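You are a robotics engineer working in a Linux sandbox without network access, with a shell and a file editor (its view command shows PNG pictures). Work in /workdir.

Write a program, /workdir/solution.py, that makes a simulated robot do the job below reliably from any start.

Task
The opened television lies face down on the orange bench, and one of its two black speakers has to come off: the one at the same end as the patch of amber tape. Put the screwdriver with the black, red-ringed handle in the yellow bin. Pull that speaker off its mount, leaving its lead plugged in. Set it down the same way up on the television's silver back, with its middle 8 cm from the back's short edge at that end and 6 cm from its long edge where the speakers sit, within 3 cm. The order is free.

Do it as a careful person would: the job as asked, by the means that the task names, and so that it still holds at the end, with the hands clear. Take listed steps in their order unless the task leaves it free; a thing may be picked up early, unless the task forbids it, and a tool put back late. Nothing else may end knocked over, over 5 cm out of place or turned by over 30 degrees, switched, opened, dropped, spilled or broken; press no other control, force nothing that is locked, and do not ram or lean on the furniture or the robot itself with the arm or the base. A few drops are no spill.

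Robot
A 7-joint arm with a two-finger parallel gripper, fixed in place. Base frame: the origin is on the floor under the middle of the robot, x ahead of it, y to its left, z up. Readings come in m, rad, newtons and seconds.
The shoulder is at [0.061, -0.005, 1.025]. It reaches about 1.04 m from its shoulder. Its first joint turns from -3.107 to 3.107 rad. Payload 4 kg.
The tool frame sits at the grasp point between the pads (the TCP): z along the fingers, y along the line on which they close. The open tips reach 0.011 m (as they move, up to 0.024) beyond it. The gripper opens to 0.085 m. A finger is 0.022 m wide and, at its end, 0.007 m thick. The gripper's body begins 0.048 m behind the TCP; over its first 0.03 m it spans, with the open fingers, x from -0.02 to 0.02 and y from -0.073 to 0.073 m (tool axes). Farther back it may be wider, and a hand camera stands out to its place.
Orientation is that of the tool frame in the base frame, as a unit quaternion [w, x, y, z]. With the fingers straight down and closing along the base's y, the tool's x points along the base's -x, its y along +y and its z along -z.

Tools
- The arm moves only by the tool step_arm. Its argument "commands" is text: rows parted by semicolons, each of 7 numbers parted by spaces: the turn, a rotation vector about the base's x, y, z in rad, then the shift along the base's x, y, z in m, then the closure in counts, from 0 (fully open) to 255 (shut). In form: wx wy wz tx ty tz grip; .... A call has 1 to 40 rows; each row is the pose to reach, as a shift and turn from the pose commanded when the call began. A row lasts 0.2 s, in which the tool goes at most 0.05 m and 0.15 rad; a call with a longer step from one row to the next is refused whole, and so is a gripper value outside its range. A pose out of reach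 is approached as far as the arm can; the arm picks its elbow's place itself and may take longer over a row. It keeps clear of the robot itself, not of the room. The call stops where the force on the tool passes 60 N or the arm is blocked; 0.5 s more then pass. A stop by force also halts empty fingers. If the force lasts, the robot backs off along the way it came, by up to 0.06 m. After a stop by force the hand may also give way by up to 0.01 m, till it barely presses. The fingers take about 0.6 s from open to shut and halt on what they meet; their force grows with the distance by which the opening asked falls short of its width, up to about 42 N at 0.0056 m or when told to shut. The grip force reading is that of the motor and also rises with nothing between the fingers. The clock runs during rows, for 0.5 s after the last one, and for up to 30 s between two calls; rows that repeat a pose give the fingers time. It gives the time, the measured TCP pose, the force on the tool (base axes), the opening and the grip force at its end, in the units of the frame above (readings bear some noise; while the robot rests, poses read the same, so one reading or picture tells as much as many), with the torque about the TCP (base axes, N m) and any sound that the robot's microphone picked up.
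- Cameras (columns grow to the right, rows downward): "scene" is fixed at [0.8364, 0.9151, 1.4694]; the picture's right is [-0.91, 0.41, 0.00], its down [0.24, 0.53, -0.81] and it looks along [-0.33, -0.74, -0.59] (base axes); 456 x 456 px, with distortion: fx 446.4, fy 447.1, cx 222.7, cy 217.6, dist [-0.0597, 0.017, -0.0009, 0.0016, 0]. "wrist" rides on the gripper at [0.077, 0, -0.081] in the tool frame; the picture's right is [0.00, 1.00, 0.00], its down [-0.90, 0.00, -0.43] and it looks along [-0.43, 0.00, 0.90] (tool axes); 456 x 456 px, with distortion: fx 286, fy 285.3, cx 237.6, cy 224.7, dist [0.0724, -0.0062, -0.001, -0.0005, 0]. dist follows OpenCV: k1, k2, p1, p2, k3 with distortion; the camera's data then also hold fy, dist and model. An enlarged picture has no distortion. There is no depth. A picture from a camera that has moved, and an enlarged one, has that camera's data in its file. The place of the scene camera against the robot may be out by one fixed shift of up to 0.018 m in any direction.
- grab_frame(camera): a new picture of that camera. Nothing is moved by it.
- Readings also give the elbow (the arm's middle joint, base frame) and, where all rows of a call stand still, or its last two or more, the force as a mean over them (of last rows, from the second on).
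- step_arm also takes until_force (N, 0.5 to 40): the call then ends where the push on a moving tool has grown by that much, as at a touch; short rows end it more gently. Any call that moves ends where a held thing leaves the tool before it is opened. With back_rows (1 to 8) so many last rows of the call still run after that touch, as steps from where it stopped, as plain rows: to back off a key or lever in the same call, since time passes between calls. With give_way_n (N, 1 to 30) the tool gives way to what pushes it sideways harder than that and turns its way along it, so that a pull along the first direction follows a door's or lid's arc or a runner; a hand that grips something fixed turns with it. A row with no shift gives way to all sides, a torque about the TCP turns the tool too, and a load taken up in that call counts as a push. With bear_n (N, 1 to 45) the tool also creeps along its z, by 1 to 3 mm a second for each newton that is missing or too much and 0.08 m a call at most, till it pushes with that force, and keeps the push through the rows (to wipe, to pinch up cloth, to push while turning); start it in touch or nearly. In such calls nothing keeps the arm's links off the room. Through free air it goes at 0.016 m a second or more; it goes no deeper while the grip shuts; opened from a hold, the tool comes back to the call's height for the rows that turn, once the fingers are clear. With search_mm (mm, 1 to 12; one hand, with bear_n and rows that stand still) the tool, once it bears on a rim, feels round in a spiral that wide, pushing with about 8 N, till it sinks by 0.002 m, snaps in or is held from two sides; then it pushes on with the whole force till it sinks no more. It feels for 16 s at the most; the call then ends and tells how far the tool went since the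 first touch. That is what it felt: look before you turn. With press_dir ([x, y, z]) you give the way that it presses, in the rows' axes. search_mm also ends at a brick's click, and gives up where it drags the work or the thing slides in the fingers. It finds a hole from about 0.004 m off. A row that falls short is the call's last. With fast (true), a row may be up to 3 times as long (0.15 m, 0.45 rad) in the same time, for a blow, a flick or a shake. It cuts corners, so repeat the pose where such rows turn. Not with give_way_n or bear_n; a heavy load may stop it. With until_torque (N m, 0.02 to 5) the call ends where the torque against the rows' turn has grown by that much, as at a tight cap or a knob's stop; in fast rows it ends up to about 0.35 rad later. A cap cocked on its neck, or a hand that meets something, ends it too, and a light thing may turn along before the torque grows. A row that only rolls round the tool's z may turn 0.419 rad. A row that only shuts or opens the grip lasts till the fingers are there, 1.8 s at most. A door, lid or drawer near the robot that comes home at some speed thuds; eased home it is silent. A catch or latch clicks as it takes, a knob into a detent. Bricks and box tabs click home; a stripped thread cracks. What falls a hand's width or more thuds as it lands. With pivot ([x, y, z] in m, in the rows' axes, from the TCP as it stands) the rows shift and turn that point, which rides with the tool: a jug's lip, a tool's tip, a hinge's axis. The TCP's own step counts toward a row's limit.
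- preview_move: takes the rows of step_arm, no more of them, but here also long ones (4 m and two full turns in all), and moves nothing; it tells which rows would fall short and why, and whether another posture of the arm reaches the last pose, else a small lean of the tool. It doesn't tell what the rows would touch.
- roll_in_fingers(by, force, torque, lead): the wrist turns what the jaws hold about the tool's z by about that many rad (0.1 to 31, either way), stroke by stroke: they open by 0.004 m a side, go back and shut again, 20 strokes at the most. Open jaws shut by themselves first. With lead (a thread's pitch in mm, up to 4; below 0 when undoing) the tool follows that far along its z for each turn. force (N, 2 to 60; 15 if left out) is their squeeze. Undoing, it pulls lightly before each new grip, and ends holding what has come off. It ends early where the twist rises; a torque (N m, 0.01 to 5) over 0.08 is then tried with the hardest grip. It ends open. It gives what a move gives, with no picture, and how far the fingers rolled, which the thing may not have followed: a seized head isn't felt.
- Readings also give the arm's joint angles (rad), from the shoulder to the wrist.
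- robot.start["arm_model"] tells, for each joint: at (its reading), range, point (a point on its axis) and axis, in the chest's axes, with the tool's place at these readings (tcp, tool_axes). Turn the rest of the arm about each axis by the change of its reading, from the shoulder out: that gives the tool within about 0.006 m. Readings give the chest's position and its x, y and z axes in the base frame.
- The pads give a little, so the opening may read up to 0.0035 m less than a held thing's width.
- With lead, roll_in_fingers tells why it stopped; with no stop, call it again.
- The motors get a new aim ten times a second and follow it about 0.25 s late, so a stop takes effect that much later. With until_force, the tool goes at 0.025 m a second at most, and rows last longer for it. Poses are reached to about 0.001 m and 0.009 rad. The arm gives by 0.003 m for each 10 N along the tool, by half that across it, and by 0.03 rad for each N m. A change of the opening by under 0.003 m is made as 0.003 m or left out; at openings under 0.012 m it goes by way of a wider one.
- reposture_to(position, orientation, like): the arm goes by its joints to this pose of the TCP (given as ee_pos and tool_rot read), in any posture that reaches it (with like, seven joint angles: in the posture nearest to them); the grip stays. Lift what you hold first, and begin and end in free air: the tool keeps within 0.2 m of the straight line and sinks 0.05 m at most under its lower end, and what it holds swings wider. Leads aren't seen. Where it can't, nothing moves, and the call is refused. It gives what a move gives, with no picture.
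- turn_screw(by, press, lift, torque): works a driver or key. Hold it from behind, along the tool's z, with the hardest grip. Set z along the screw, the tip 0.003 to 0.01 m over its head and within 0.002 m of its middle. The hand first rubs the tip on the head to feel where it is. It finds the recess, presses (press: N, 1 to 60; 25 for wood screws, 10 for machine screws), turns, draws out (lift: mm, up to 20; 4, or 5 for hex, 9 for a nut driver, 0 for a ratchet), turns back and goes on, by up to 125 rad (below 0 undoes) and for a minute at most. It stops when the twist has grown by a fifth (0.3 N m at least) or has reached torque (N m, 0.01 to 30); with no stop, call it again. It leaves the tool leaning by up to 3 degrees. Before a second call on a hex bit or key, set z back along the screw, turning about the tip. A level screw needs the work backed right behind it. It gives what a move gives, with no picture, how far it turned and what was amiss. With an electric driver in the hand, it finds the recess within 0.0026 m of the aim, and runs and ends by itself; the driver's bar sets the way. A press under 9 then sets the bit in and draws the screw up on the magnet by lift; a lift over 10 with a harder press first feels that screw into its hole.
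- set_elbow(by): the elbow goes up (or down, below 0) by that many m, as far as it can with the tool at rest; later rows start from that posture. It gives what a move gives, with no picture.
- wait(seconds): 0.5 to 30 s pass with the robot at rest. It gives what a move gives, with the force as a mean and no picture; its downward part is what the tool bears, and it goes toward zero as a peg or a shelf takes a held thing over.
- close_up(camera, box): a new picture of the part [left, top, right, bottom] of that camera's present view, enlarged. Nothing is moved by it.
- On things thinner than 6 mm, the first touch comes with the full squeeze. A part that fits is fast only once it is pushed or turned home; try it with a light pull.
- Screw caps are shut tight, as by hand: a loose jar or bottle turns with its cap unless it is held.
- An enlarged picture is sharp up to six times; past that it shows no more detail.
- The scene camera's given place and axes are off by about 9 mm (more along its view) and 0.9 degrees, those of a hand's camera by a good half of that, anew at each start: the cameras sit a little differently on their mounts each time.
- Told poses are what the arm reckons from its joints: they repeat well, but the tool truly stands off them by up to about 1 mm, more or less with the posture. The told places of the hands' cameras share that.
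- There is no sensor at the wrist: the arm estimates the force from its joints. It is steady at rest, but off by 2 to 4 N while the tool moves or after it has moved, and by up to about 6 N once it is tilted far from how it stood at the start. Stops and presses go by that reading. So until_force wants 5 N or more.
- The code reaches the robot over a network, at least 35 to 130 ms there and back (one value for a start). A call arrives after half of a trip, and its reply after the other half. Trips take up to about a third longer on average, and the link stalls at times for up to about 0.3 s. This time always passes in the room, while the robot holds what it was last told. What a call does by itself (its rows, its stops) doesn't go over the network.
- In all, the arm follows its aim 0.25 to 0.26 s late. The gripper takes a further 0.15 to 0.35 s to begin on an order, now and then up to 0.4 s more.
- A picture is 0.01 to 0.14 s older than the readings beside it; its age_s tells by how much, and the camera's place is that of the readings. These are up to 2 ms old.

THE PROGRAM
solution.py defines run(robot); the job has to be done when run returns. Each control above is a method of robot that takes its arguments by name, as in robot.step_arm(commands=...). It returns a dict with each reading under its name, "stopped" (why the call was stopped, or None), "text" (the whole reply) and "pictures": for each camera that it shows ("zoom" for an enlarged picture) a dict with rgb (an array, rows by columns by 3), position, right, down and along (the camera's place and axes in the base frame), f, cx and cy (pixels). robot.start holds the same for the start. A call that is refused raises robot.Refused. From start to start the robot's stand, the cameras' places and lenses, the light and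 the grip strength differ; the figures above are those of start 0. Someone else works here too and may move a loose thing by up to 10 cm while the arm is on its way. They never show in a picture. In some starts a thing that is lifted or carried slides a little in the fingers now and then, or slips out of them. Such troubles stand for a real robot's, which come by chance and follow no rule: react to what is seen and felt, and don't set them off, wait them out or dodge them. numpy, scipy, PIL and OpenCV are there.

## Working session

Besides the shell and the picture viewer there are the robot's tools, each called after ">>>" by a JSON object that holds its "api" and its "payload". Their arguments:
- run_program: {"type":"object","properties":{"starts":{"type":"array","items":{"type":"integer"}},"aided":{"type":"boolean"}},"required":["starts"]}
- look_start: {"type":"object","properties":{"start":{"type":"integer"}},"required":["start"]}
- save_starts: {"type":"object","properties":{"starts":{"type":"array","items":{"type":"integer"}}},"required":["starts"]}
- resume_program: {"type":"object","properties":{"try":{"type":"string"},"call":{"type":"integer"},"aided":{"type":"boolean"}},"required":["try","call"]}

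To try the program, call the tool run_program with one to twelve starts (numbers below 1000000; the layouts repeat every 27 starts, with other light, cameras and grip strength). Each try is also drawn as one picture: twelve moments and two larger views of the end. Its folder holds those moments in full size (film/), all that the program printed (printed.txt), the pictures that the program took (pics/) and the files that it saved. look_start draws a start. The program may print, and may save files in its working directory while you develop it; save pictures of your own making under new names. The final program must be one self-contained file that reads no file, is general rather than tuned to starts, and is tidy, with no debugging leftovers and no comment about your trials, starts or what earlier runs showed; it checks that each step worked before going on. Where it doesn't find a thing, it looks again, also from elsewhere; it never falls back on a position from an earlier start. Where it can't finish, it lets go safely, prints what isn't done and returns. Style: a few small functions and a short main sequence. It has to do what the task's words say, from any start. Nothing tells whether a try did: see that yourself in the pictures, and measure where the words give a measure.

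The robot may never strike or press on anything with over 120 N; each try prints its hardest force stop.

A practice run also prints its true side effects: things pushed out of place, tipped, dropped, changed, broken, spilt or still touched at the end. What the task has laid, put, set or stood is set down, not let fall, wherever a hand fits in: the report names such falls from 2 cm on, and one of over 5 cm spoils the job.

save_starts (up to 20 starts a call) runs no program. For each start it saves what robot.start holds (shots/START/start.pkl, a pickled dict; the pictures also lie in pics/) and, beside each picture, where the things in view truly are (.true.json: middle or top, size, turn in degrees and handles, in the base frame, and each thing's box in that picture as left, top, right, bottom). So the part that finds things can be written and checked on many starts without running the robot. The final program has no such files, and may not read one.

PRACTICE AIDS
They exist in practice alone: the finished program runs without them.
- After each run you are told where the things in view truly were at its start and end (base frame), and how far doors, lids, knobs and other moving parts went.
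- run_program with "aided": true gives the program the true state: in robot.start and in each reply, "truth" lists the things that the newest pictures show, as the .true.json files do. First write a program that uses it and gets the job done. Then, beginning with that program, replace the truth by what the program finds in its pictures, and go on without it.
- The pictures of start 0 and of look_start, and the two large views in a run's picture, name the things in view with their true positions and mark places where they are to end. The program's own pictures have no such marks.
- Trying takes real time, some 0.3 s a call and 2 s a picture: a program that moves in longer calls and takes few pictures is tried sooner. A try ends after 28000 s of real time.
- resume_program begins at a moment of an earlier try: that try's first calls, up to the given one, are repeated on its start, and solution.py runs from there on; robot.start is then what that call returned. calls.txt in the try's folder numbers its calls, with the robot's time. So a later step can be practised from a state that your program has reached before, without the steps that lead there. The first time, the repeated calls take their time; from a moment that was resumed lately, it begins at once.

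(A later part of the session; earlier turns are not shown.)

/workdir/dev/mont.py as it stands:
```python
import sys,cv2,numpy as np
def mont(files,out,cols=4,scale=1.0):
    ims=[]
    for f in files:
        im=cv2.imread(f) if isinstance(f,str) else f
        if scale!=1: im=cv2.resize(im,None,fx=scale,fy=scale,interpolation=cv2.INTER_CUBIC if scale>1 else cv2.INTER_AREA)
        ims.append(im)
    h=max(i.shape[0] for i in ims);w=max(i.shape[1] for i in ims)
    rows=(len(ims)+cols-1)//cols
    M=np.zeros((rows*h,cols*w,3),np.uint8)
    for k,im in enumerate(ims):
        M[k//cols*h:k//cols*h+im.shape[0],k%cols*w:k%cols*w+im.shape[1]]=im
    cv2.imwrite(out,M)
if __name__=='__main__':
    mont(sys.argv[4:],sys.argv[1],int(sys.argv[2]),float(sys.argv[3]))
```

View /tmp/end_wrist.png

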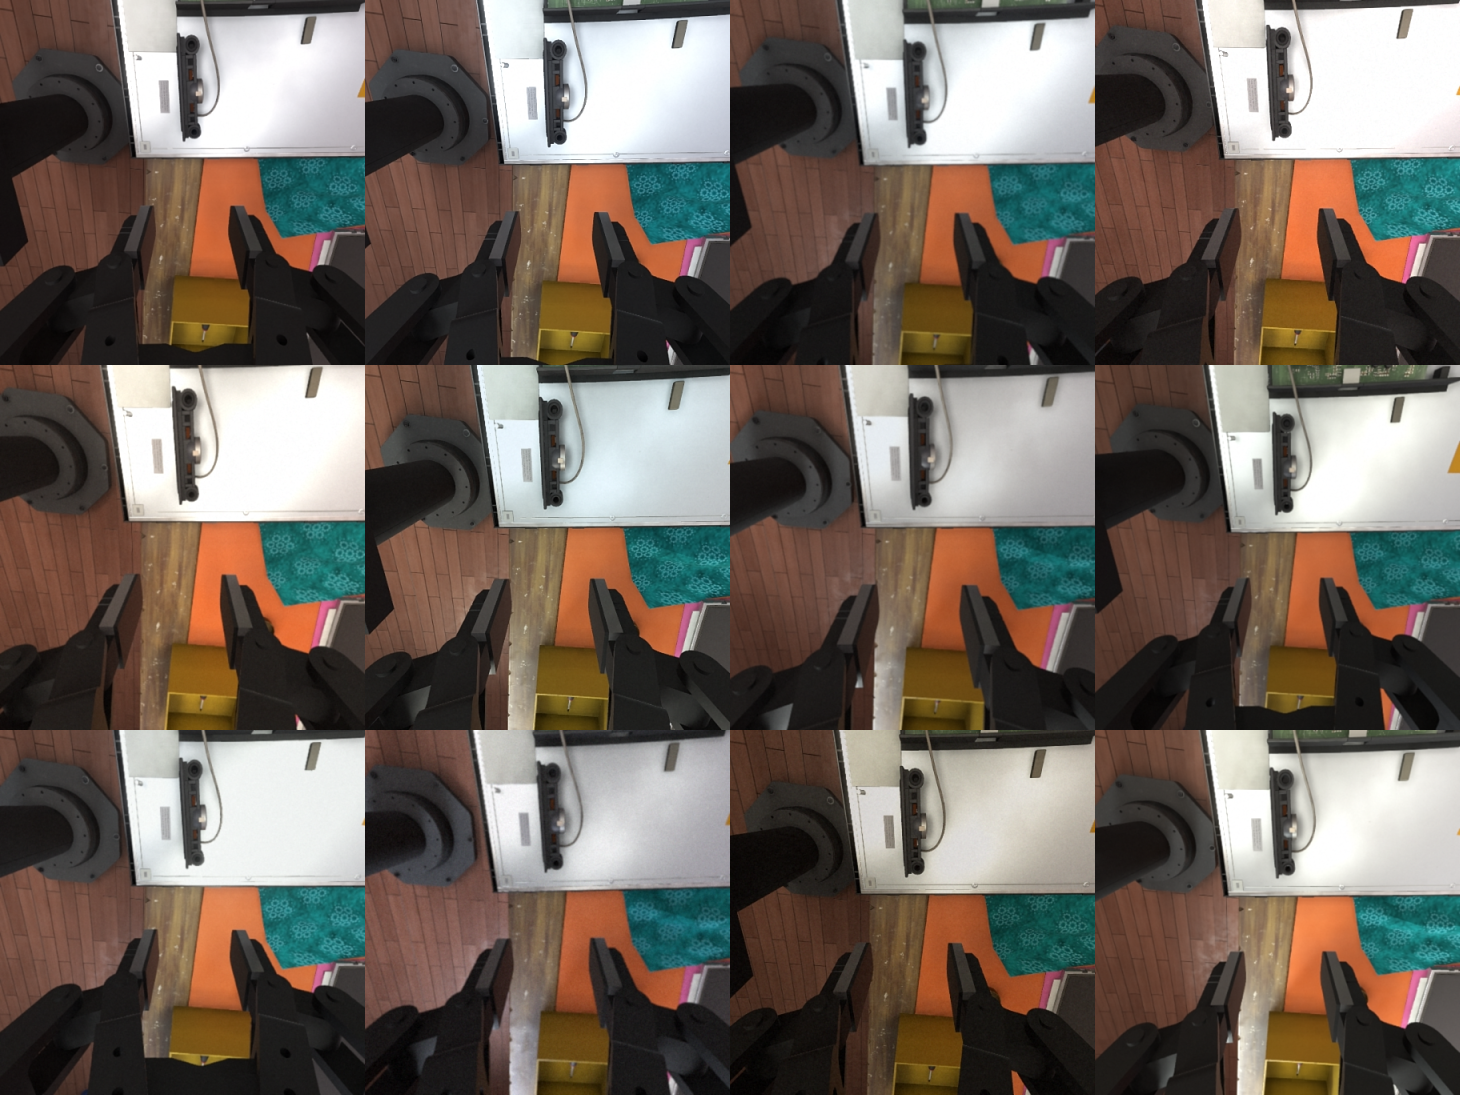

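View /tmp/end_scene.png

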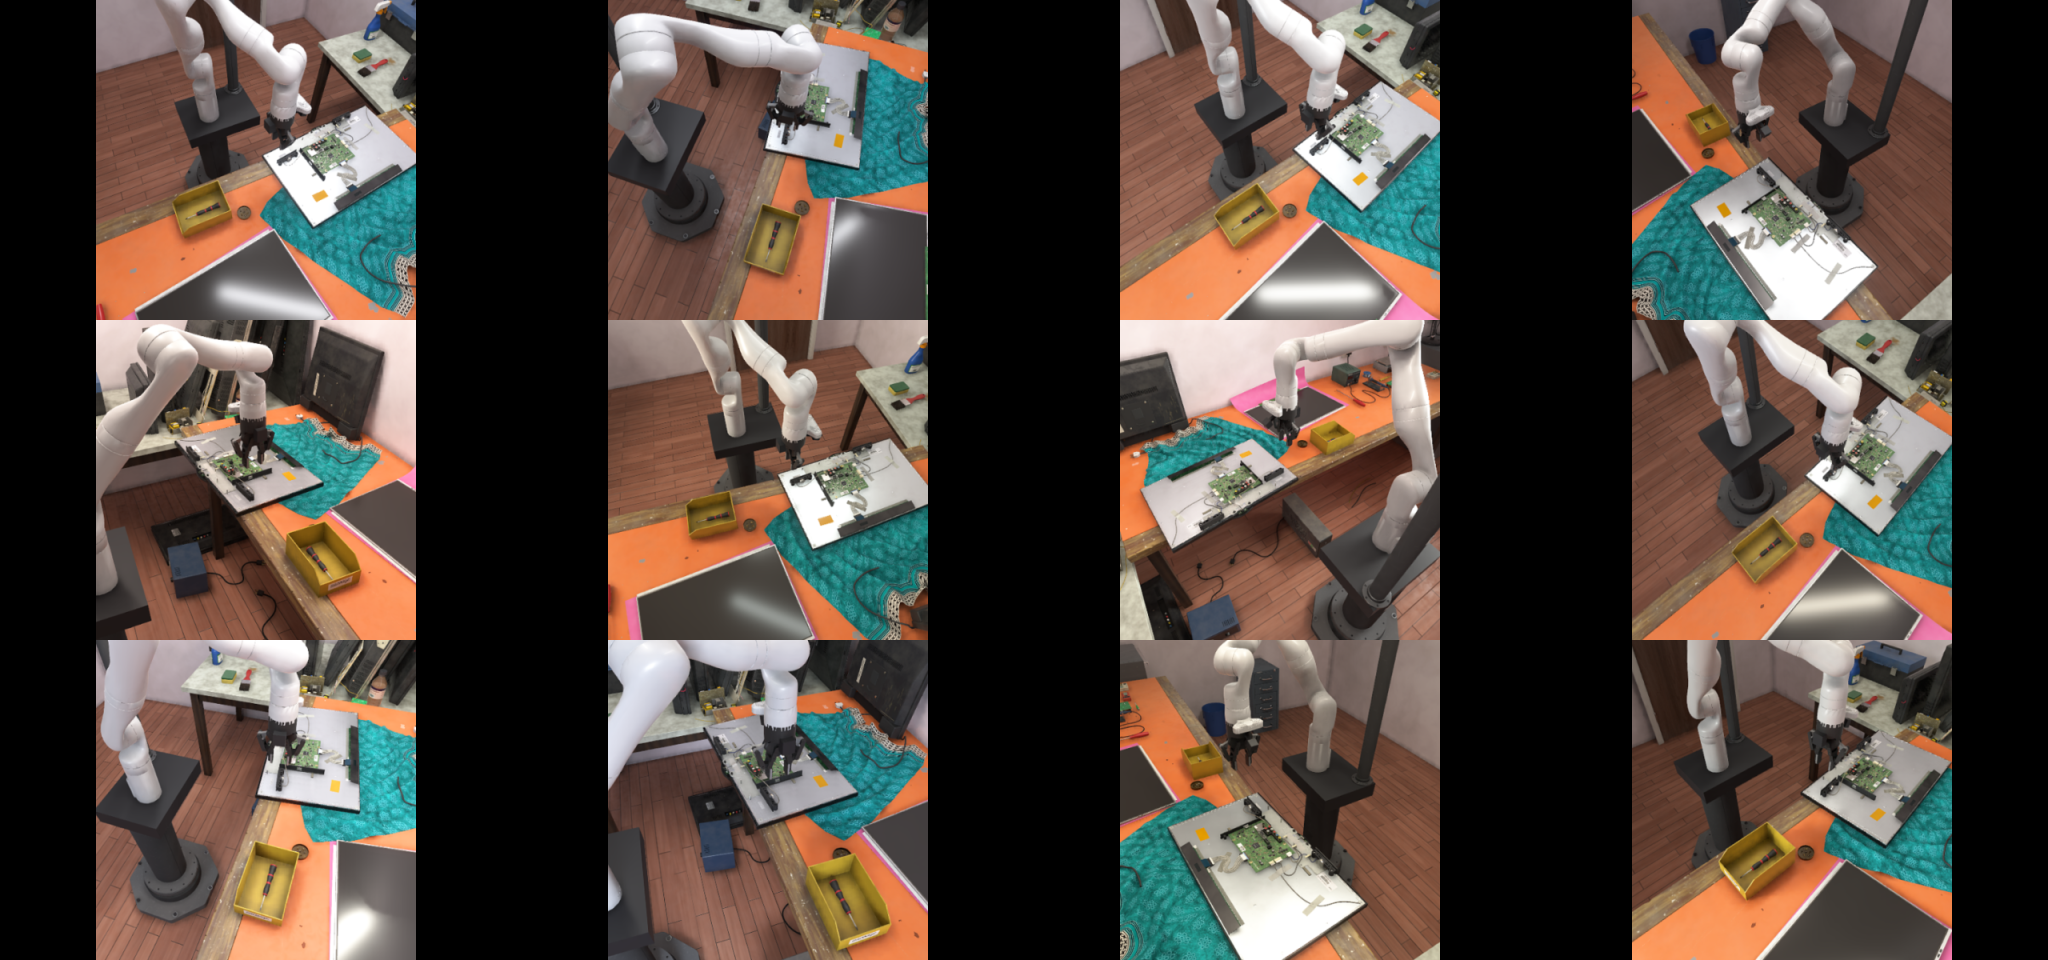

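>>> {"api": "run_program", "payload": {"starts": [77,78,79,80,81,82,83,84,85,86,87,88], "aided": false}}

```text
start 77: the program ran to its end; ended at 90 s after 46 calls; force stops 0; side effects: none; picture: runs/024_start77/film.png
truly, at the start (base frame, m): black cross-head screwdriver middle [0.487, 0.136, 0.807], turned -150.0 degrees; salvage bin middle [0.52, -0.23, 0.817], turned 0.0 degrees; opened television middle [0.54, 0.353, 0.801], turned -85.0 degrees; right speaker middle [0.401, 0.207, 0.813], turned -85.0 degrees; key and sensor board middle [0.369, 0.336, 0.795], turned -85.0 degrees; left speaker middle [0.377, 0.454, 0.813], turned -85.0 degrees; tape on the bracket middle [0.4, 0.342, 0.801], its own corners [[0.388, 0.381, 0.801], [0.395, 0.301, 0.801], [0.413, 0.303, 0.801], [0.406, 0.383, 0.801]], 100% lying open; left speaker lead middle [0.414, 0.412, 0.806]; right speaker lead middle [0.427, 0.332, 0.803]; speaker lead plug middle [0.447, 0.385, 0.808], turned 170.0 degrees; key lead middle [0.438, 0.396, 0.802]; key lead plug middle [0.484, 0.388, 0.808], turned 169.0 degrees; main board middle [0.511, 0.303, 0.812], turned 170.0 degrees; backlight lead plug middle [0.505, 0.39, 0.808], turned 170.0 degrees; tape over the leads middle [0.495, 0.42, 0.8], its own corners [[0.46, 0.404, 0.799], [0.534, 0.42, 0.799], [0.531, 0.436, 0.799], [0.456, 0.42, 0.799]], 100% lying open; backlight lead middle [0.459, 0.517, 0.801]
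truly, at the end (base frame, m): black cross-head screwdriver middle [0.519, -0.232, 0.79], turned -90.0 degrees; salvage bin middle [0.52, -0.23, 0.817], turned 0.0 degrees; opened television middle [0.539, 0.352, 0.801], turned -85.0 degrees; right speaker middle [0.456, 0.144, 0.811], turned -84.0 degrees; right speaker lead middle [0.447, 0.275, 0.809]; main board middle [0.509, 0.303, 0.812], turned 168.0 degrees; amber tape middle [0.642, 0.178, 0.8], its own corners [[0.626, 0.204, 0.8], [0.628, 0.151, 0.8], [0.658, 0.152, 0.8], [0.656, 0.205, 0.8]], 100% lying open; tin lid middle [0.582, -0.097, 0.784], turned -90.0 degrees; tape on the bracket middle [0.4, 0.342, 0.801], its own corners [[0.387, 0.381, 0.801], [0.395, 0.301, 0.801], [0.413, 0.303, 0.801], [0.405, 0.383, 0.801]], 100% lying open; key and sensor board middle [0.367, 0.336, 0.795], turned -85.0 degrees; ribbon strand middle [0.611, 0.316, 0.803]; tape on the ribbon middle [0.619, 0.313, 0.801], its own corners [[0.64, 0.346, 0.799], [0.587, 0.292, 0.799], [0.598, 0.281, 0.799], [0.65, 0.335, 0.799]], 100% lying open; ribbon strand middle [0.612, 0.321, 0.802]; television bezel middle [0.532, 0.352, 0.789], turned -85.0 degrees; ribbon strand middle [0.613, 0.325, 0.803]; ribbon strand middle [0.614, 0.329, 0.802]
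The screwdriver is laid in the bin.
The speaker stands 8 mm from its place.

start 78: the program ran to its end; ended at 95 s after 46 calls; force stops 0; side effects: none; picture: runs/024_start78/film.png
truly, at the start (base frame, m): black cross-head screwdriver middle [0.537, 0.136, 0.807], turned -150.0 degrees; salvage bin middle [0.57, -0.23, 0.817], turned 0.0 degrees; opened television middle [0.59, 0.353, 0.801], turned -85.0 degrees; right speaker middle [0.451, 0.207, 0.813], turned -85.0 degrees; tin lid middle [0.632, -0.097, 0.784], turned -90.0 degrees
truly, at the end (base frame, m): black cross-head screwdriver middle [0.57, -0.231, 0.79], turned -90.0 degrees; salvage bin middle [0.57, -0.23, 0.817], turned 0.0 degrees; opened television middle [0.59, 0.353, 0.801], turned -85.0 degrees; right speaker middle [0.509, 0.147, 0.811], turned -83.0 degrees; right speaker lead middle [0.499, 0.276, 0.809]; main board middle [0.56, 0.303, 0.812], turned 169.0 degrees; amber tape middle [0.694, 0.179, 0.8], its own corners [[0.678, 0.205, 0.8], [0.679, 0.152, 0.8], [0.709, 0.153, 0.8], [0.708, 0.206, 0.8]], 100% lying open; spare screw middle [0.639, -0.088, 0.786], turned -15.0 degrees; tin lid middle [0.632, -0.097, 0.784], turned -90.0 degrees; spare screw middle [0.645, -0.097, 0.786], turned 25.0 degrees; tape on the bracket middle [0.45, 0.342, 0.801], its own corners [[0.438, 0.381, 0.801], [0.445, 0.301, 0.801], [0.463, 0.303, 0.801], [0.456, 0.383, 0.801]], 100% lying open; key and sensor board middle [0.418, 0.336, 0.795], turned -85.0 degrees; ribbon strand middle [0.662, 0.317, 0.803]; tape on the ribbon middle [0.67, 0.314, 0.801], its own corners [[0.691, 0.347, 0.8], [0.638, 0.293, 0.799], [0.649, 0.281, 0.799], [0.701, 0.336, 0.8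]], 100% lying open; ribbon strand middle [0.663, 0.321, 0.802]; television bezel middle [0.583, 0.352, 0.789], turned -85.0 degrees
The screwdriver is laid in the bin.
The speaker stands 9 mm from its place.

start 79: the program ran to its end; ended at 88 s after 46 calls; force stops 0; side effects: none; picture: runs/024_start79/film.png
truly, at the start (base frame, m): black cross-head screwdriver middle [0.587, 0.136, 0.807], turned -150.0 degrees; salvage bin middle [0.62, -0.23, 0.817], turned 0.0 degrees; opened television middle [0.64, 0.353, 0.801], turned -85.0 degrees; right speaker middle [0.501, 0.207, 0.813], turned -85.0 degrees; key and sensor board middle [0.469, 0.336, 0.795], turned -85.0 degrees; tape on the bracket middle [0.5, 0.342, 0.801], its own corners [[0.488, 0.381, 0.801], [0.495, 0.301, 0.801], [0.513, 0.303, 0.801], [0.506, 0.383, 0.801]], 100% lying open; right speaker lead middle [0.527, 0.332, 0.803]; left speaker lead middle [0.514, 0.412, 0.806]; left speaker middle [0.477, 0.454, 0.813], turned -85.0 degrees; speaker lead plug middle [0.547, 0.385, 0.808], turned 170.0 degrees; key lead middle [0.538, 0.396, 0.802]; main board middle [0.611, 0.303, 0.812], turned 170.0 degrees; key lead plug middle [0.584, 0.388, 0.808], turned 169.0 degrees; backlight lead plug middle [0.605, 0.39, 0.808], turned 170.0 degrees; tape over the leads middle [0.595, 0.42, 0.8], its own corners [[0.56, 0.404, 0.799], [0.634, 0.42, 0.799], [0.631, 0.436, 0.799], [0.556, 0.42, 0.799]], 100% lying open; television bezel middle [0.633, 0.352, 0.789], turned -85.0 degrees
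truly, at the end (base frame, m): black cross-head screwdriver middle [0.62, -0.231, 0.79], turned -90.0 degrees; salvage bin middle [0.62, -0.23, 0.817], turned 0.0 degrees; opened television middle [0.639, 0.352, 0.801], turned -85.0 degrees; right speaker middle [0.559, 0.145, 0.811], turned -84.0 degrees; right speaker lead middle [0.548, 0.275, 0.809]; main board middle [0.609, 0.302, 0.812], turned 179.0 degrees; amber tape middle [0.742, 0.178, 0.799], its own corners [[0.727, 0.204, 0.799], [0.728, 0.151, 0.799], [0.758, 0.152, 0.799], [0.756, 0.205, 0.799]], 100% lying open; tin lid middle [0.682, -0.097, 0.784], turned -90.0 degrees; tape on the bracket middle [0.499, 0.341, 0.801], its own corners [[0.487, 0.38, 0.801], [0.494, 0.301, 0.801], [0.512, 0.302, 0.801], [0.505, 0.382, 0.801]], 100% lying open; key and sensor board middle [0.467, 0.335, 0.794], turned -85.0 degrees; ribbon strand middle [0.711, 0.316, 0.802]; tape on the ribbon middle [0.719, 0.313, 0.801], its own corners [[0.739, 0.346, 0.799], [0.686, 0.292, 0.799], [0.698, 0.28, 0.799], [0.75, 0.334, 0.799]], 100% lying open; ribbon strand middle [0.712, 0.32, 0.802]; ribbon strand middle [0.713, 0.324, 0.802]; television bezel middle [0.632, 0.351, 0.789], turned -85.0 degrees; ribbon strand middle [0.714, 0.328, 0.802]
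The screwdriver is laid in the bin.
The speaker stands 10 mm from its place.

start 80: the program ran to its end; ended at 90 s after 46 calls; force stops 0; side effects: none; picture: runs/024_start80/film.png
truly, at the start (base frame, m): black cross-head screwdriver middle [0.487, 0.186, 0.807], turned -150.0 degrees; salvage bin middle [0.52, -0.18, 0.817], turned 0.0 degrees; opened television middle [0.54, 0.403, 0.801], turned -85.0 degrees; right speaker middle [0.401, 0.257, 0.813], turned -85.0 degrees; main board middle [0.511, 0.353, 0.812], turned 170.0 degrees; right speaker lead middle [0.427, 0.382, 0.803]; board screw middle [0.437, 0.387, 0.804], turned -85.0 degrees; tape on the bracket middle [0.4, 0.392, 0.801], its own corners [[0.388, 0.431, 0.801], [0.395, 0.351, 0.801], [0.413, 0.353, 0.801], [0.406, 0.433, 0.801]], 100% lying open; key and sensor board middle [0.369, 0.386, 0.795], turned -85.0 degrees; speaker lead plug middle [0.447, 0.435, 0.808], turned 170.0 degrees; amber tape middle [0.644, 0.229, 0.8], its own corners [[0.628, 0.255, 0.8], [0.63, 0.202, 0.8], [0.66, 0.203, 0.8], [0.658, 0.256, 0.8]], 100% lying open; key lead plug middle [0.484, 0.438, 0.808], turned 169.0 degrees; key lead middle [0.438, 0.446, 0.802]; backlight lead plug middle [0.505, 0.44, 0.808], turned 170.0 degrees; television bezel middle [0.533, 0.402, 0.789], turned -85.0 degrees; left speaker lead middle [0.414, 0.462, 0.806]
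truly, at the end (base frame, m): black cross-head screwdriver middle [0.522, -0.181, 0.79], turned -90.0 degrees; salvage bin middle [0.52, -0.18, 0.817], turned 0.0 degrees; opened television middle [0.541, 0.403, 0.801], turned -84.0 degrees; right speaker middle [0.459, 0.196, 0.811], turned -84.0 degrees; right speaker lead middle [0.449, 0.326, 0.809]; main board middle [0.511, 0.353, 0.812], turned 169.0 degrees; amber tape middle [0.645, 0.229, 0.8], its own corners [[0.629, 0.255, 0.8], [0.631, 0.202, 0.8], [0.661, 0.203, 0.8], [0.659, 0.256, 0.8]], 100% lying open; tin lid middle [0.582, -0.047, 0.784], turned -90.0 degrees; tape on the bracket middle [0.401, 0.392, 0.801], its own corners [[0.388, 0.431, 0.801], [0.396, 0.351, 0.801], [0.414, 0.353, 0.801], [0.406, 0.433, 0.801]], 100% lying open; ribbon strand middle [0.613, 0.367, 0.802]; tape on the ribbon middle [0.621, 0.364, 0.801], its own corners [[0.641, 0.397, 0.799], [0.589, 0.343, 0.799], [0.6, 0.332, 0.799], [0.651, 0.386, 0.799]], 100% lying open; ribbon strand middle [0.614, 0.371, 0.802]; television bezel middle [0.533, 0.402, 0.789], turned -84.0 degrees; ribbon strand middle [0.615, 0.375, 0.803]; ribbon strand middle [0.616, 0.38, 0.802]; ribbon strand middle [0.617, 0.384, 0.802]
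The screwdriver is laid in the bin.
The speaker stands 10 mm from its place.

start 81: the program ran to its end; ended at 91 s after 46 calls; force stops 0; side effects: none; picture: runs/024_start81/film.png
truly, at the start (base frame, m): black cross-head screwdriver middle [0.587, 0.136, 0.807], turned -150.0 degrees; salvage bin middle [0.62, -0.23, 0.817], turned 0.0 degrees; opened television middle [0.64, 0.353, 0.801], turned -85.0 degrees; right speaker middle [0.501, 0.207, 0.813], turned -85.0 degrees
truly, at the end (base frame, m): black cross-head screwdriver middle [0.621, -0.231, 0.79], turned -90.0 degrees; salvage bin middle [0.62, -0.23, 0.817], turned 0.0 degrees; opened television middle [0.64, 0.353, 0.801], turned -85.0 degrees; right speaker middle [0.559, 0.145, 0.811], turned -83.0 degrees; right speaker lead middle [0.548, 0.275, 0.808]; main board middle [0.61, 0.303, 0.812], turned 166.0 degrees; amber tape middle [0.743, 0.179, 0.8], its own corners [[0.727, 0.205, 0.8], [0.729, 0.152, 0.8], [0.759, 0.153, 0.8], [0.757, 0.206, 0.8]], 100% lying open; tin lid middle [0.682, -0.097, 0.784], turned -90.0 degrees; tape on the bracket middle [0.5, 0.342, 0.801], its own corners [[0.487, 0.381, 0.801], [0.495, 0.301, 0.801], [0.513, 0.303, 0.801], [0.505, 0.383, 0.801]], 100% lying open; key and sensor board middle [0.468, 0.336, 0.795], turned -85.0 degrees; ribbon strand middle [0.712, 0.317, 0.803]; tape on the ribbon middle [0.72, 0.314, 0.801], its own corners [[0.74, 0.347, 0.799], [0.688, 0.293, 0.799], [0.699, 0.281, 0.799], [0.751, 0.336, 0.799]], 100% lying open; ribbon strand middle [0.713, 0.321, 0.802]; television bezel middle [0.632, 0.352, 0.789], turned -85.0 degrees; ribbon strand middle [0.714, 0.325, 0.803]; ribbon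 strand middle [0.715, 0.329, 0.802]
The screwdriver is laid in the bin.
The speaker stands 9 mm from its place.

start 82: the program ran to its end; ended at 90 s after 46 calls; force stops 0; side effects: none; picture: runs/024_start82/film.png
truly, at the start (base frame, m): black cross-head screwdriver middle [0.487, 0.186, 0.807], turned -150.0 degrees; salvage bin middle [0.52, -0.18, 0.817], turned 0.0 degrees; opened television middle [0.54, 0.403, 0.801], turned -85.0 degrees; right speaker middle [0.401, 0.257, 0.813], turned -85.0 degrees; tin lid middle [0.582, -0.047, 0.784], turned -90.0 degrees
truly, at the end (base frame, m): black cross-head screwdriver middle [0.52, -0.18, 0.79], turned -90.0 degrees; salvage bin middle [0.52, -0.18, 0.817], turned 0.0 degrees; opened television middle [0.54, 0.403, 0.801], turned -85.0 degrees; right speaker middle [0.458, 0.198, 0.811], turned -84.0 degrees; right speaker lead middle [0.448, 0.328, 0.808]; main board middle [0.51, 0.353, 0.812], turned 168.0 degrees; amber tape middle [0.643, 0.229, 0.8], its own corners [[0.627, 0.255, 0.799], [0.629, 0.202, 0.799], [0.659, 0.203, 0.8], [0.657, 0.256, 0.8]], 100% lying open; tin lid middle [0.582, -0.047, 0.784], turned -90.0 degrees; tape on the bracket middle [0.4, 0.392, 0.801], its own corners [[0.387, 0.431, 0.801], [0.395, 0.351, 0.801], [0.413, 0.353, 0.801], [0.405, 0.433, 0.801]], 100% lying open; key and sensor board middle [0.368, 0.386, 0.795], turned -85.0 degrees; ribbon strand middle [0.612, 0.367, 0.802]; tape on the ribbon middle [0.62, 0.364, 0.801], its own corners [[0.64, 0.397, 0.799], [0.588, 0.343, 0.799], [0.599, 0.331, 0.799], [0.651, 0.386, 0.799]], 100% lying open; ribbon strand middle [0.613, 0.371, 0.802]; television bezel middle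 [0.532, 0.402, 0.789], turned -85.0 degrees; ribbon strand middle [0.614, 0.375, 0.803]; ribbon strand middle [0.615, 0.379, 0.802]
The screwdriver is laid in the bin.
The speaker stands 9 mm from its place.

start 83: the program ran to its end; ended at 88 s after 46 calls; force stops 0; side effects: none; picture: runs/024_start83/film.png
truly, at the start (base frame, m): black cross-head screwdriver middle [0.537, 0.186, 0.807], turned -150.0 degrees; salvage bin middle [0.57, -0.18, 0.817], turned 0.0 degrees; opened television middle [0.59, 0.403, 0.801], turned -85.0 degrees; right speaker middle [0.451, 0.257, 0.813], turned -85.0 degrees; key and sensor board middle [0.419, 0.386, 0.795], turned -85.0 degrees; tape on the bracket middle [0.45, 0.392, 0.801], its own corners [[0.438, 0.431, 0.801], [0.445, 0.351, 0.801], [0.463, 0.353, 0.801], [0.456, 0.433, 0.801]], 100% lying open; right speaker lead middle [0.477, 0.382, 0.803]; left speaker lead middle [0.464, 0.462, 0.806]; main board middle [0.561, 0.353, 0.812], turned 170.0 degrees; left speaker middle [0.427, 0.504, 0.813], turned -85.0 degrees; speaker lead plug middle [0.497, 0.435, 0.808], turned 170.0 degrees; key lead middle [0.488, 0.446, 0.802]
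truly, at the end (base frame, m): black cross-head screwdriver middle [0.569, -0.181, 0.79], turned -90.0 degrees; salvage bin middle [0.57, -0.18, 0.817], turned 0.0 degrees; opened television middle [0.59, 0.403, 0.801], turned -85.0 degrees; right speaker middle [0.51, 0.198, 0.811], turned -82.0 degrees; right speaker lead middle [0.499, 0.327, 0.808]; main board middle [0.561, 0.353, 0.812], turned 168.0 degrees; amber tape middle [0.694, 0.229, 0.8], its own corners [[0.678, 0.255, 0.8], [0.68, 0.202, 0.8], [0.71, 0.203, 0.8], [0.708, 0.256, 0.8]], 100% lying open; tin lid middle [0.632, -0.047, 0.784], turned -90.0 degrees; tape on the bracket middle [0.451, 0.392, 0.801], its own corners [[0.438, 0.431, 0.801], [0.446, 0.351, 0.801], [0.464, 0.353, 0.801], [0.456, 0.433, 0.801]], 100% lying open; key and sensor board middle [0.419, 0.386, 0.795], turned -85.0 degrees; ribbon strand middle [0.662, 0.367, 0.802]; tape on the ribbon middle [0.67, 0.364, 0.801], its own corners [[0.691, 0.397, 0.799], [0.638, 0.343, 0.799], [0.649, 0.331, 0.799], [0.701, 0.386, 0.799]], 100% lying open; ribbon strand middle [0.664, 0.371, 0.802]; television bezel middle [0.583, 0.402, 0.789], turned -85.0 degrees; ribbon strand middle [0.665, 0.375, 0.803]; ribbon strand middle [0.666, 0.379, 0.803]
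The screwdriver is laid in the bin.
The speaker stands 9 mm from its place.

start 84: the program ran to its end; ended at 92 s after 46 calls; force stops 0; side effects: none; picture: runs/024_start84/film.png
truly, at the start (base frame, m): black cross-head screwdriver middle [0.487, 0.136, 0.807], turned -150.0 degrees; salvage bin middle [0.52, -0.23, 0.817], turned 0.0 degrees; opened television middle [0.54, 0.353, 0.801], turned -85.0 degrees; right speaker middle [0.401, 0.207, 0.813], turned -85.0 degrees; tin lid middle [0.582, -0.097, 0.784], turned -90.0 degrees
truly, at the end (base frame, m): black cross-head screwdriver middle [0.52, -0.231, 0.79], turned -90.0 degrees; salvage bin middle [0.52, -0.23, 0.817], turned 0.0 degrees; opened television middle [0.539, 0.352, 0.801], turned -85.0 degrees; right speaker middle [0.456, 0.146, 0.811], turned -83.0 degrees; right speaker lead middle [0.447, 0.276, 0.809]; main board middle [0.509, 0.303, 0.812], turned 170.0 degrees; amber tape middle [0.642, 0.178, 0.8], its own corners [[0.626, 0.204, 0.8], [0.627, 0.151, 0.8], [0.657, 0.152, 0.8], [0.656, 0.205, 0.8]], 100% lying open; tape on the bracket middle [0.399, 0.342, 0.801], its own corners [[0.387, 0.381, 0.801], [0.394, 0.301, 0.801], [0.412, 0.303, 0.801], [0.405, 0.383, 0.801]], 100% lying open; key and sensor board middle [0.367, 0.336, 0.795], turned -85.0 degrees; ribbon strand middle [0.611, 0.316, 0.802]; tape on the ribbon middle [0.619, 0.313, 0.801], its own corners [[0.64, 0.346, 0.799], [0.587, 0.292, 0.799], [0.598, 0.281, 0.799], [0.65, 0.335, 0.799]], 100% lying open; ribbon strand middle [0.612, 0.321, 0.802]; television bezel middle [0.531, 0.351, 0.789], turned -85.0 degrees; ribbon strand middle [0.613, 0.324, 0.803]; ribbon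 strand middle [0.614, 0.328, 0.803]; ribbon strand middle [0.615, 0.333, 0.802]
The screwdriver is laid in the bin.
The speaker stands 10 mm from its place.

start 85: the program ran to its end; ended at 90 s after 46 calls; force stops 0; side effects: none; picture: runs/024_start85/film.png
truly, at the start (base frame, m): black cross-head screwdriver middle [0.537, 0.136, 0.807], turned -150.0 degrees; salvage bin middle [0.57, -0.23, 0.817], turned 0.0 degrees; opened television middle [0.59, 0.353, 0.801], turned -85.0 degrees; right speaker middle [0.451, 0.207, 0.813], turned -85.0 degrees; tape on the bracket middle [0.45, 0.342, 0.801], its own corners [[0.438, 0.381, 0.801], [0.445, 0.301, 0.801], [0.463, 0.303, 0.801], [0.456, 0.383, 0.801]], 100% lying open; right speaker lead middle [0.477, 0.332, 0.803]; key and sensor board middle [0.419, 0.336, 0.795], turned -85.0 degrees; main board middle [0.561, 0.303, 0.812], turned 170.0 degrees; speaker lead plug middle [0.497, 0.385, 0.808], turned 170.0 degrees; left speaker lead middle [0.464, 0.412, 0.806]; key lead middle [0.488, 0.396, 0.802]; key lead plug middle [0.534, 0.388, 0.808], turned 169.0 degrees; left speaker middle [0.427, 0.454, 0.813], turned -85.0 degrees; backlight lead plug middle [0.555, 0.39, 0.808], turned 170.0 degrees; television bezel middle [0.583, 0.352, 0.789], turned -85.0 degrees; tape over the leads middle [0.545, 0.42, 0.8], its own corners [[0.51, 0.404, 0.799], [0.584, 0.42, 0.799], [0.581, 0.436, 0.799], [0.506, 0.42, 0.799]], 100% lying open
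truly, at the end (base frame, m): black cross-head screwdriver middle [0.57, -0.23, 0.79], turned -90.0 degrees; salvage bin middle [0.57, -0.23, 0.817], turned 0.0 degrees; opened television middle [0.588, 0.352, 0.801], turned -85.0 degrees; right speaker middle [0.507, 0.147, 0.811], turned -83.0 degrees; right speaker lead middle [0.497, 0.276, 0.809]; main board middle [0.559, 0.302, 0.812], turned 170.0 degrees; amber tape middle [0.691, 0.177, 0.8], its own corners [[0.676, 0.203, 0.8], [0.677, 0.15, 0.8], [0.707, 0.151, 0.8], [0.706, 0.204, 0.8]], 100% lying open; tin lid middle [0.632, -0.097, 0.784], turned -90.0 degrees; tape on the bracket middle [0.449, 0.341, 0.801], its own corners [[0.436, 0.38, 0.801], [0.444, 0.301, 0.801], [0.462, 0.302, 0.801], [0.454, 0.382, 0.801]], 100% lying open; key and sensor board middle [0.417, 0.335, 0.795], turned -85.0 degrees; television bezel middle [0.581, 0.351, 0.789], turned -85.0 degrees; key lead middle [0.486, 0.395, 0.802]; left speaker lead middle [0.462, 0.411, 0.806]; tape over the leads middle [0.544, 0.419, 0.8], its own corners [[0.509, 0.403, 0.799], [0.583, 0.419, 0.799], [0.58, 0.435, 0.799], [0.505, 0.419, 0.799]], 100% lying open; source board cover middle [0.737, 0.359, 0.808], turned to -0.0 degrees (shut 0.0, open 130.0); teal printed cloth middle [0.857, 0.333, 0.785], its own corners [[0.527, 0.582, 0.781], [0.662, -0.051, 0.781], [1.135, 0.208, 0.782], [1.029, 0.586, 0.781]], 96% lying open
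truly, parts that move: source board cover turns from 0 (shut) to 130 (open) degrees: -0 at the start, -0 to -0 on the way, -0 at the end
The screwdriver is laid in the bin.
The speaker stands 8 mm from its place.

start 86: the program ran to its end; ended at 93 s after 46 calls; force stops 0; side effects: none; picture: runs/024_start86/film.png
truly, at the start (base frame, m): black cross-head screwdriver middle [0.587, 0.136, 0.807], turned -150.0 degrees; salvage bin middle [0.62, -0.23, 0.817], turned 0.0 degrees; opened television middle [0.64, 0.353, 0.801], turned -85.0 degrees; right speaker middle [0.501, 0.207, 0.813], turned -85.0 degrees; tin lid middle [0.682, -0.097, 0.784], turned -90.0 degrees
truly, at the end (base frame, m): black cross-head screwdriver middle [0.619, -0.247, 0.79], turned -90.0 degrees; salvage bin middle [0.62, -0.23, 0.817], turned 0.0 degrees; opened television middle [0.638, 0.352, 0.801], turned -85.0 degrees; right speaker middle [0.554, 0.145, 0.812], turned -84.0 degrees; right speaker lead middle [0.546, 0.276, 0.809]; main board middle [0.608, 0.303, 0.812], turned 171.0 degrees; amber tape middle [0.741, 0.177, 0.8], its own corners [[0.725, 0.204, 0.799], [0.726, 0.15, 0.8], [0.756, 0.151, 0.8], [0.755, 0.204, 0.8]], 100% lying open; tin lid middle [0.682, -0.097, 0.784], turned -90.0 degrees; tape on the bracket middle [0.498, 0.342, 0.801], its own corners [[0.486, 0.381, 0.801], [0.493, 0.301, 0.801], [0.511, 0.303, 0.801], [0.504, 0.383, 0.801]], 100% lying open; key and sensor board middle [0.466, 0.336, 0.794], turned -85.0 degrees; ribbon strand middle [0.71, 0.316, 0.802]; tape on the ribbon middle [0.718, 0.313, 0.801], its own corners [[0.739, 0.346, 0.799], [0.686, 0.292, 0.799], [0.697, 0.28, 0.799], [0.749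, 0.334, 0.799]], 100% lying open; ribbon strand middle [0.711, 0.32, 0.802]; television bezel middle [0.631, 0.351, 0.789], turned -85.0 degrees; ribbon strand middle [0.712, 0.324, 0.803]; ribbon strand middle [0.713, 0.328, 0.802]
The screwdriver is laid in the bin.
The speaker stands 9 mm from its place.

start 87: the program ran to its end; ended at 87 s after 46 calls; force stops 0; side effects: none; picture: runs/024_start87/film.png
truly, at the start (base frame, m): black cross-head screwdriver middle [0.487, 0.186, 0.807], turned -150.0 degrees; salvage bin middle [0.52, -0.18, 0.817], turned 0.0 degrees; opened television middle [0.54, 0.403, 0.801], turned -85.0 degrees; right speaker middle [0.401, 0.257, 0.813], turned -85.0 degrees; key and sensor board middle [0.369, 0.386, 0.795], turned -85.0 degrees; tape on the bracket middle [0.4, 0.392, 0.801], its own corners [[0.388, 0.431, 0.801], [0.395, 0.351, 0.801], [0.413, 0.353, 0.801], [0.406, 0.433, 0.801]], 100% lying open; left speaker middle [0.377, 0.504, 0.813], turned -85.0 degrees; right speaker lead middle [0.427, 0.382, 0.803]; left speaker lead middle [0.414, 0.462, 0.806]; speaker lead plug middle [0.447, 0.435, 0.808], turned 170.0 degrees; key lead middle [0.438, 0.446, 0.802]
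truly, at the end (base frame, m): black cross-head screwdriver middle [0.521, -0.184, 0.79], turned -90.0 degrees; salvage bin middle [0.52, -0.18, 0.817], turned 0.0 degrees; opened television middle [0.539, 0.402, 0.801], turned -85.0 degrees; right speaker middle [0.456, 0.197, 0.812], turned -84.0 degrees; right speaker lead middle [0.447, 0.328, 0.809]; main board middle [0.509, 0.353, 0.812], turned 168.0 degrees; amber tape middle [0.642, 0.228, 0.8], its own corners [[0.626, 0.254, 0.8], [0.628, 0.201, 0.8], [0.658, 0.202, 0.8], [0.656, 0.255, 0.8]], 100% lying open; tin lid middle [0.582, -0.047, 0.784], turned -90.0 degrees; key and sensor board middle [0.367, 0.386, 0.795], turned -85.0 degrees; ribbon strand middle [0.611, 0.367, 0.803]; tape on the ribbon middle [0.619, 0.364, 0.801], its own corners [[0.64, 0.397, 0.799], [0.587, 0.343, 0.799], [0.598, 0.331, 0.799], [0.65, 0.385, 0.799]], 100% lying open; ribbon strand middle [0.612, 0.371, 0.802]; television bezel middle [0.532, 0.402, 0.789], turned -85.0 degrees; ribbon strand middle [0.613, 0.375, 0.803]; ribbon strand middle [0.615, 0.379, 0.802]; ribbon strand middle [0.616, 0.383, 0.802]
The screwdriver is laid in the bin.
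The speaker stands 10 mm from its place.

start 88: the program ran to its end; ended at 89 s after 46 calls; force stops 0; side effects: none; picture: runs/024_start88/film.png
truly, at the start (base frame, m): black cross-head screwdriver middle [0.537, 0.186, 0.807], turned -150.0 degrees; salvage bin middle [0.57, -0.18, 0.817], turned 0.0 degrees; opened television middle [0.59, 0.403, 0.801], turned -85.0 degrees; right speaker middle [0.451, 0.257, 0.813], turned -85.0 degrees; main board middle [0.561, 0.353, 0.812], turned 170.0 degrees; tin lid middle [0.632, -0.047, 0.784], turned -90.0 degrees; right speaker lead middle [0.477, 0.382, 0.803]; amber tape middle [0.694, 0.229, 0.8], its own corners [[0.678, 0.255, 0.8], [0.68, 0.202, 0.8], [0.71, 0.203, 0.8], [0.708, 0.256, 0.8]], 100% lying open; tape on the bracket middle [0.45, 0.392, 0.801], its own corners [[0.438, 0.431, 0.801], [0.445, 0.351, 0.801], [0.463, 0.353, 0.801], [0.456, 0.433, 0.801]], 100% lying open; key and sensor board middle [0.419, 0.386, 0.795], turned -85.0 degrees
truly, at the end (base frame, m): black cross-head screwdriver middle [0.569, -0.181, 0.79], turned -90.0 degrees; salvage bin middle [0.57, -0.18, 0.817], turned 0.0 degrees; opened television middle [0.589, 0.402, 0.801], turned -85.0 degrees; right speaker middle [0.507, 0.195, 0.811], turned -83.0 degrees; right speaker lead middle [0.498, 0.325, 0.809]; main board middle [0.559, 0.353, 0.812], turned 170.0 degrees; amber tape middle [0.692, 0.228, 0.8], its own corners [[0.676, 0.254, 0.8], [0.678, 0.201, 0.8], [0.708, 0.202, 0.8], [0.706, 0.255, 0.8]], 100% lying open; tin lid middle [0.632, -0.047, 0.784], turned -90.0 degrees; tape on the bracket middle [0.449, 0.392, 0.801], its own corners [[0.437, 0.431, 0.801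], [0.444, 0.351, 0.801], [0.462, 0.353, 0.801], [0.455, 0.433, 0.801]], 100% lying open; ribbon strand middle [0.661, 0.366, 0.802]; tape on the ribbon middle [0.669, 0.363, 0.801], its own corners [[0.689, 0.396, 0.799], [0.637, 0.342, 0.799], [0.648, 0.331, 0.799], [0.7, 0.385, 0.799]], 100% lying open; ribbon strand middle [0.662, 0.37, 0.802]; television bezel middle [0.582, 0.401, 0.789], turned -85.0 degrees; ribbon strand middle [0.663, 0.374, 0.803]; ribbon strand middle [0.664, 0.378, 0.803]; ribbon strand middle [0.665, 0.382, 0.802]
The screwdriver is laid in the bin.
The speaker stands 8 mm from its place.
```

```bash
cd /workdir; md5sum solution.py runs/024_start88/solution.py runs/023_start65/solution.py
python3 - <<'EOF'
import numpy as np
# television's middle at the end, speaker's middle at the end
E={77:((.539,.352),(.456,.144)),78:((.59,.353),(.509,.147)),79:((.639,.352),(.559,.145)),80:((.541,.403),(.459,.196)),
81:((.64,.353),(.559,.145)),82:((.54,.403),(.458,.198)),83:((.59,.403),(.51,.198)),84:((.539,.352),(.456,.146)),
85:((.588,.352),(.507,.147)),86:((.638,.352),(.554,.145)),87:((.539,.402),(.456,.197)),88:((.589,.402),(.507,.195))}
g=np.array([.55,.148])-np.array([.64,.353])
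print({s:round(1000*float(np.linalg.norm(np.array(sp)-np.array(tv)-g))) for s,(tv,sp) in E.items()})
EOF
A=""; for s in $(seq 77 88); do A="$A $(ls runs/024_start$s/pics/*wrist.png | tail -1)"; done
python3 dev/mont.py /tmp/end_wrist2.png 4 0.7 $A
ls runs/024_start86/pics | grep png | tr '\n' ' '; echo
python3 dev/mont.py /tmp/s86.png 3 1.0 $(ls runs/024_start86/pics/*wrist.png | tail -6 | head -5) $(ls runs/024_start81/pics/*wrist.png | tail -5 | head -1)
sed -n '15,28p' runs/024_start86/calls.txt | cut -c1-160
```

```text
b25f682498e8777289286fa56947d72a  solution.py
b25f682498e8777289286fa56947d72a  runs/024_start88/solution.py
b25f682498e8777289286fa56947d72a  runs/023_start65/solution.py
{77: 8, 78: 9, 79: 10, 80: 8, 81: 9, 82: 8, 83: 10, 84: 7, 85: 9, 86: 6, 87: 7, 88: 8}
000_scene.png 000_wrist.png 001_wrist.png 005_wrist.png 007_wrist.png 010_wrist.png 012_wrist.png 015_wrist.png 026_wrist.png 033_wrist.png 036_wrist.png 038_wrist.png 058_wrist.png 
15 31.4 s step_arm
16 36.0 s step_arm
17 36.9 s step_arm
18 38.2 s step_arm
19 40.0 s step_arm
20 42.9 s step_arm
21 42.9 s grab_frame
22 44.0 s step_arm
23 52.0 s step_arm
24 53.4 s step_arm
25 55.3 s step_arm
26 56.3 s step_arm
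27 56.3 s grab_frame
28 57.3 s step_arm
```

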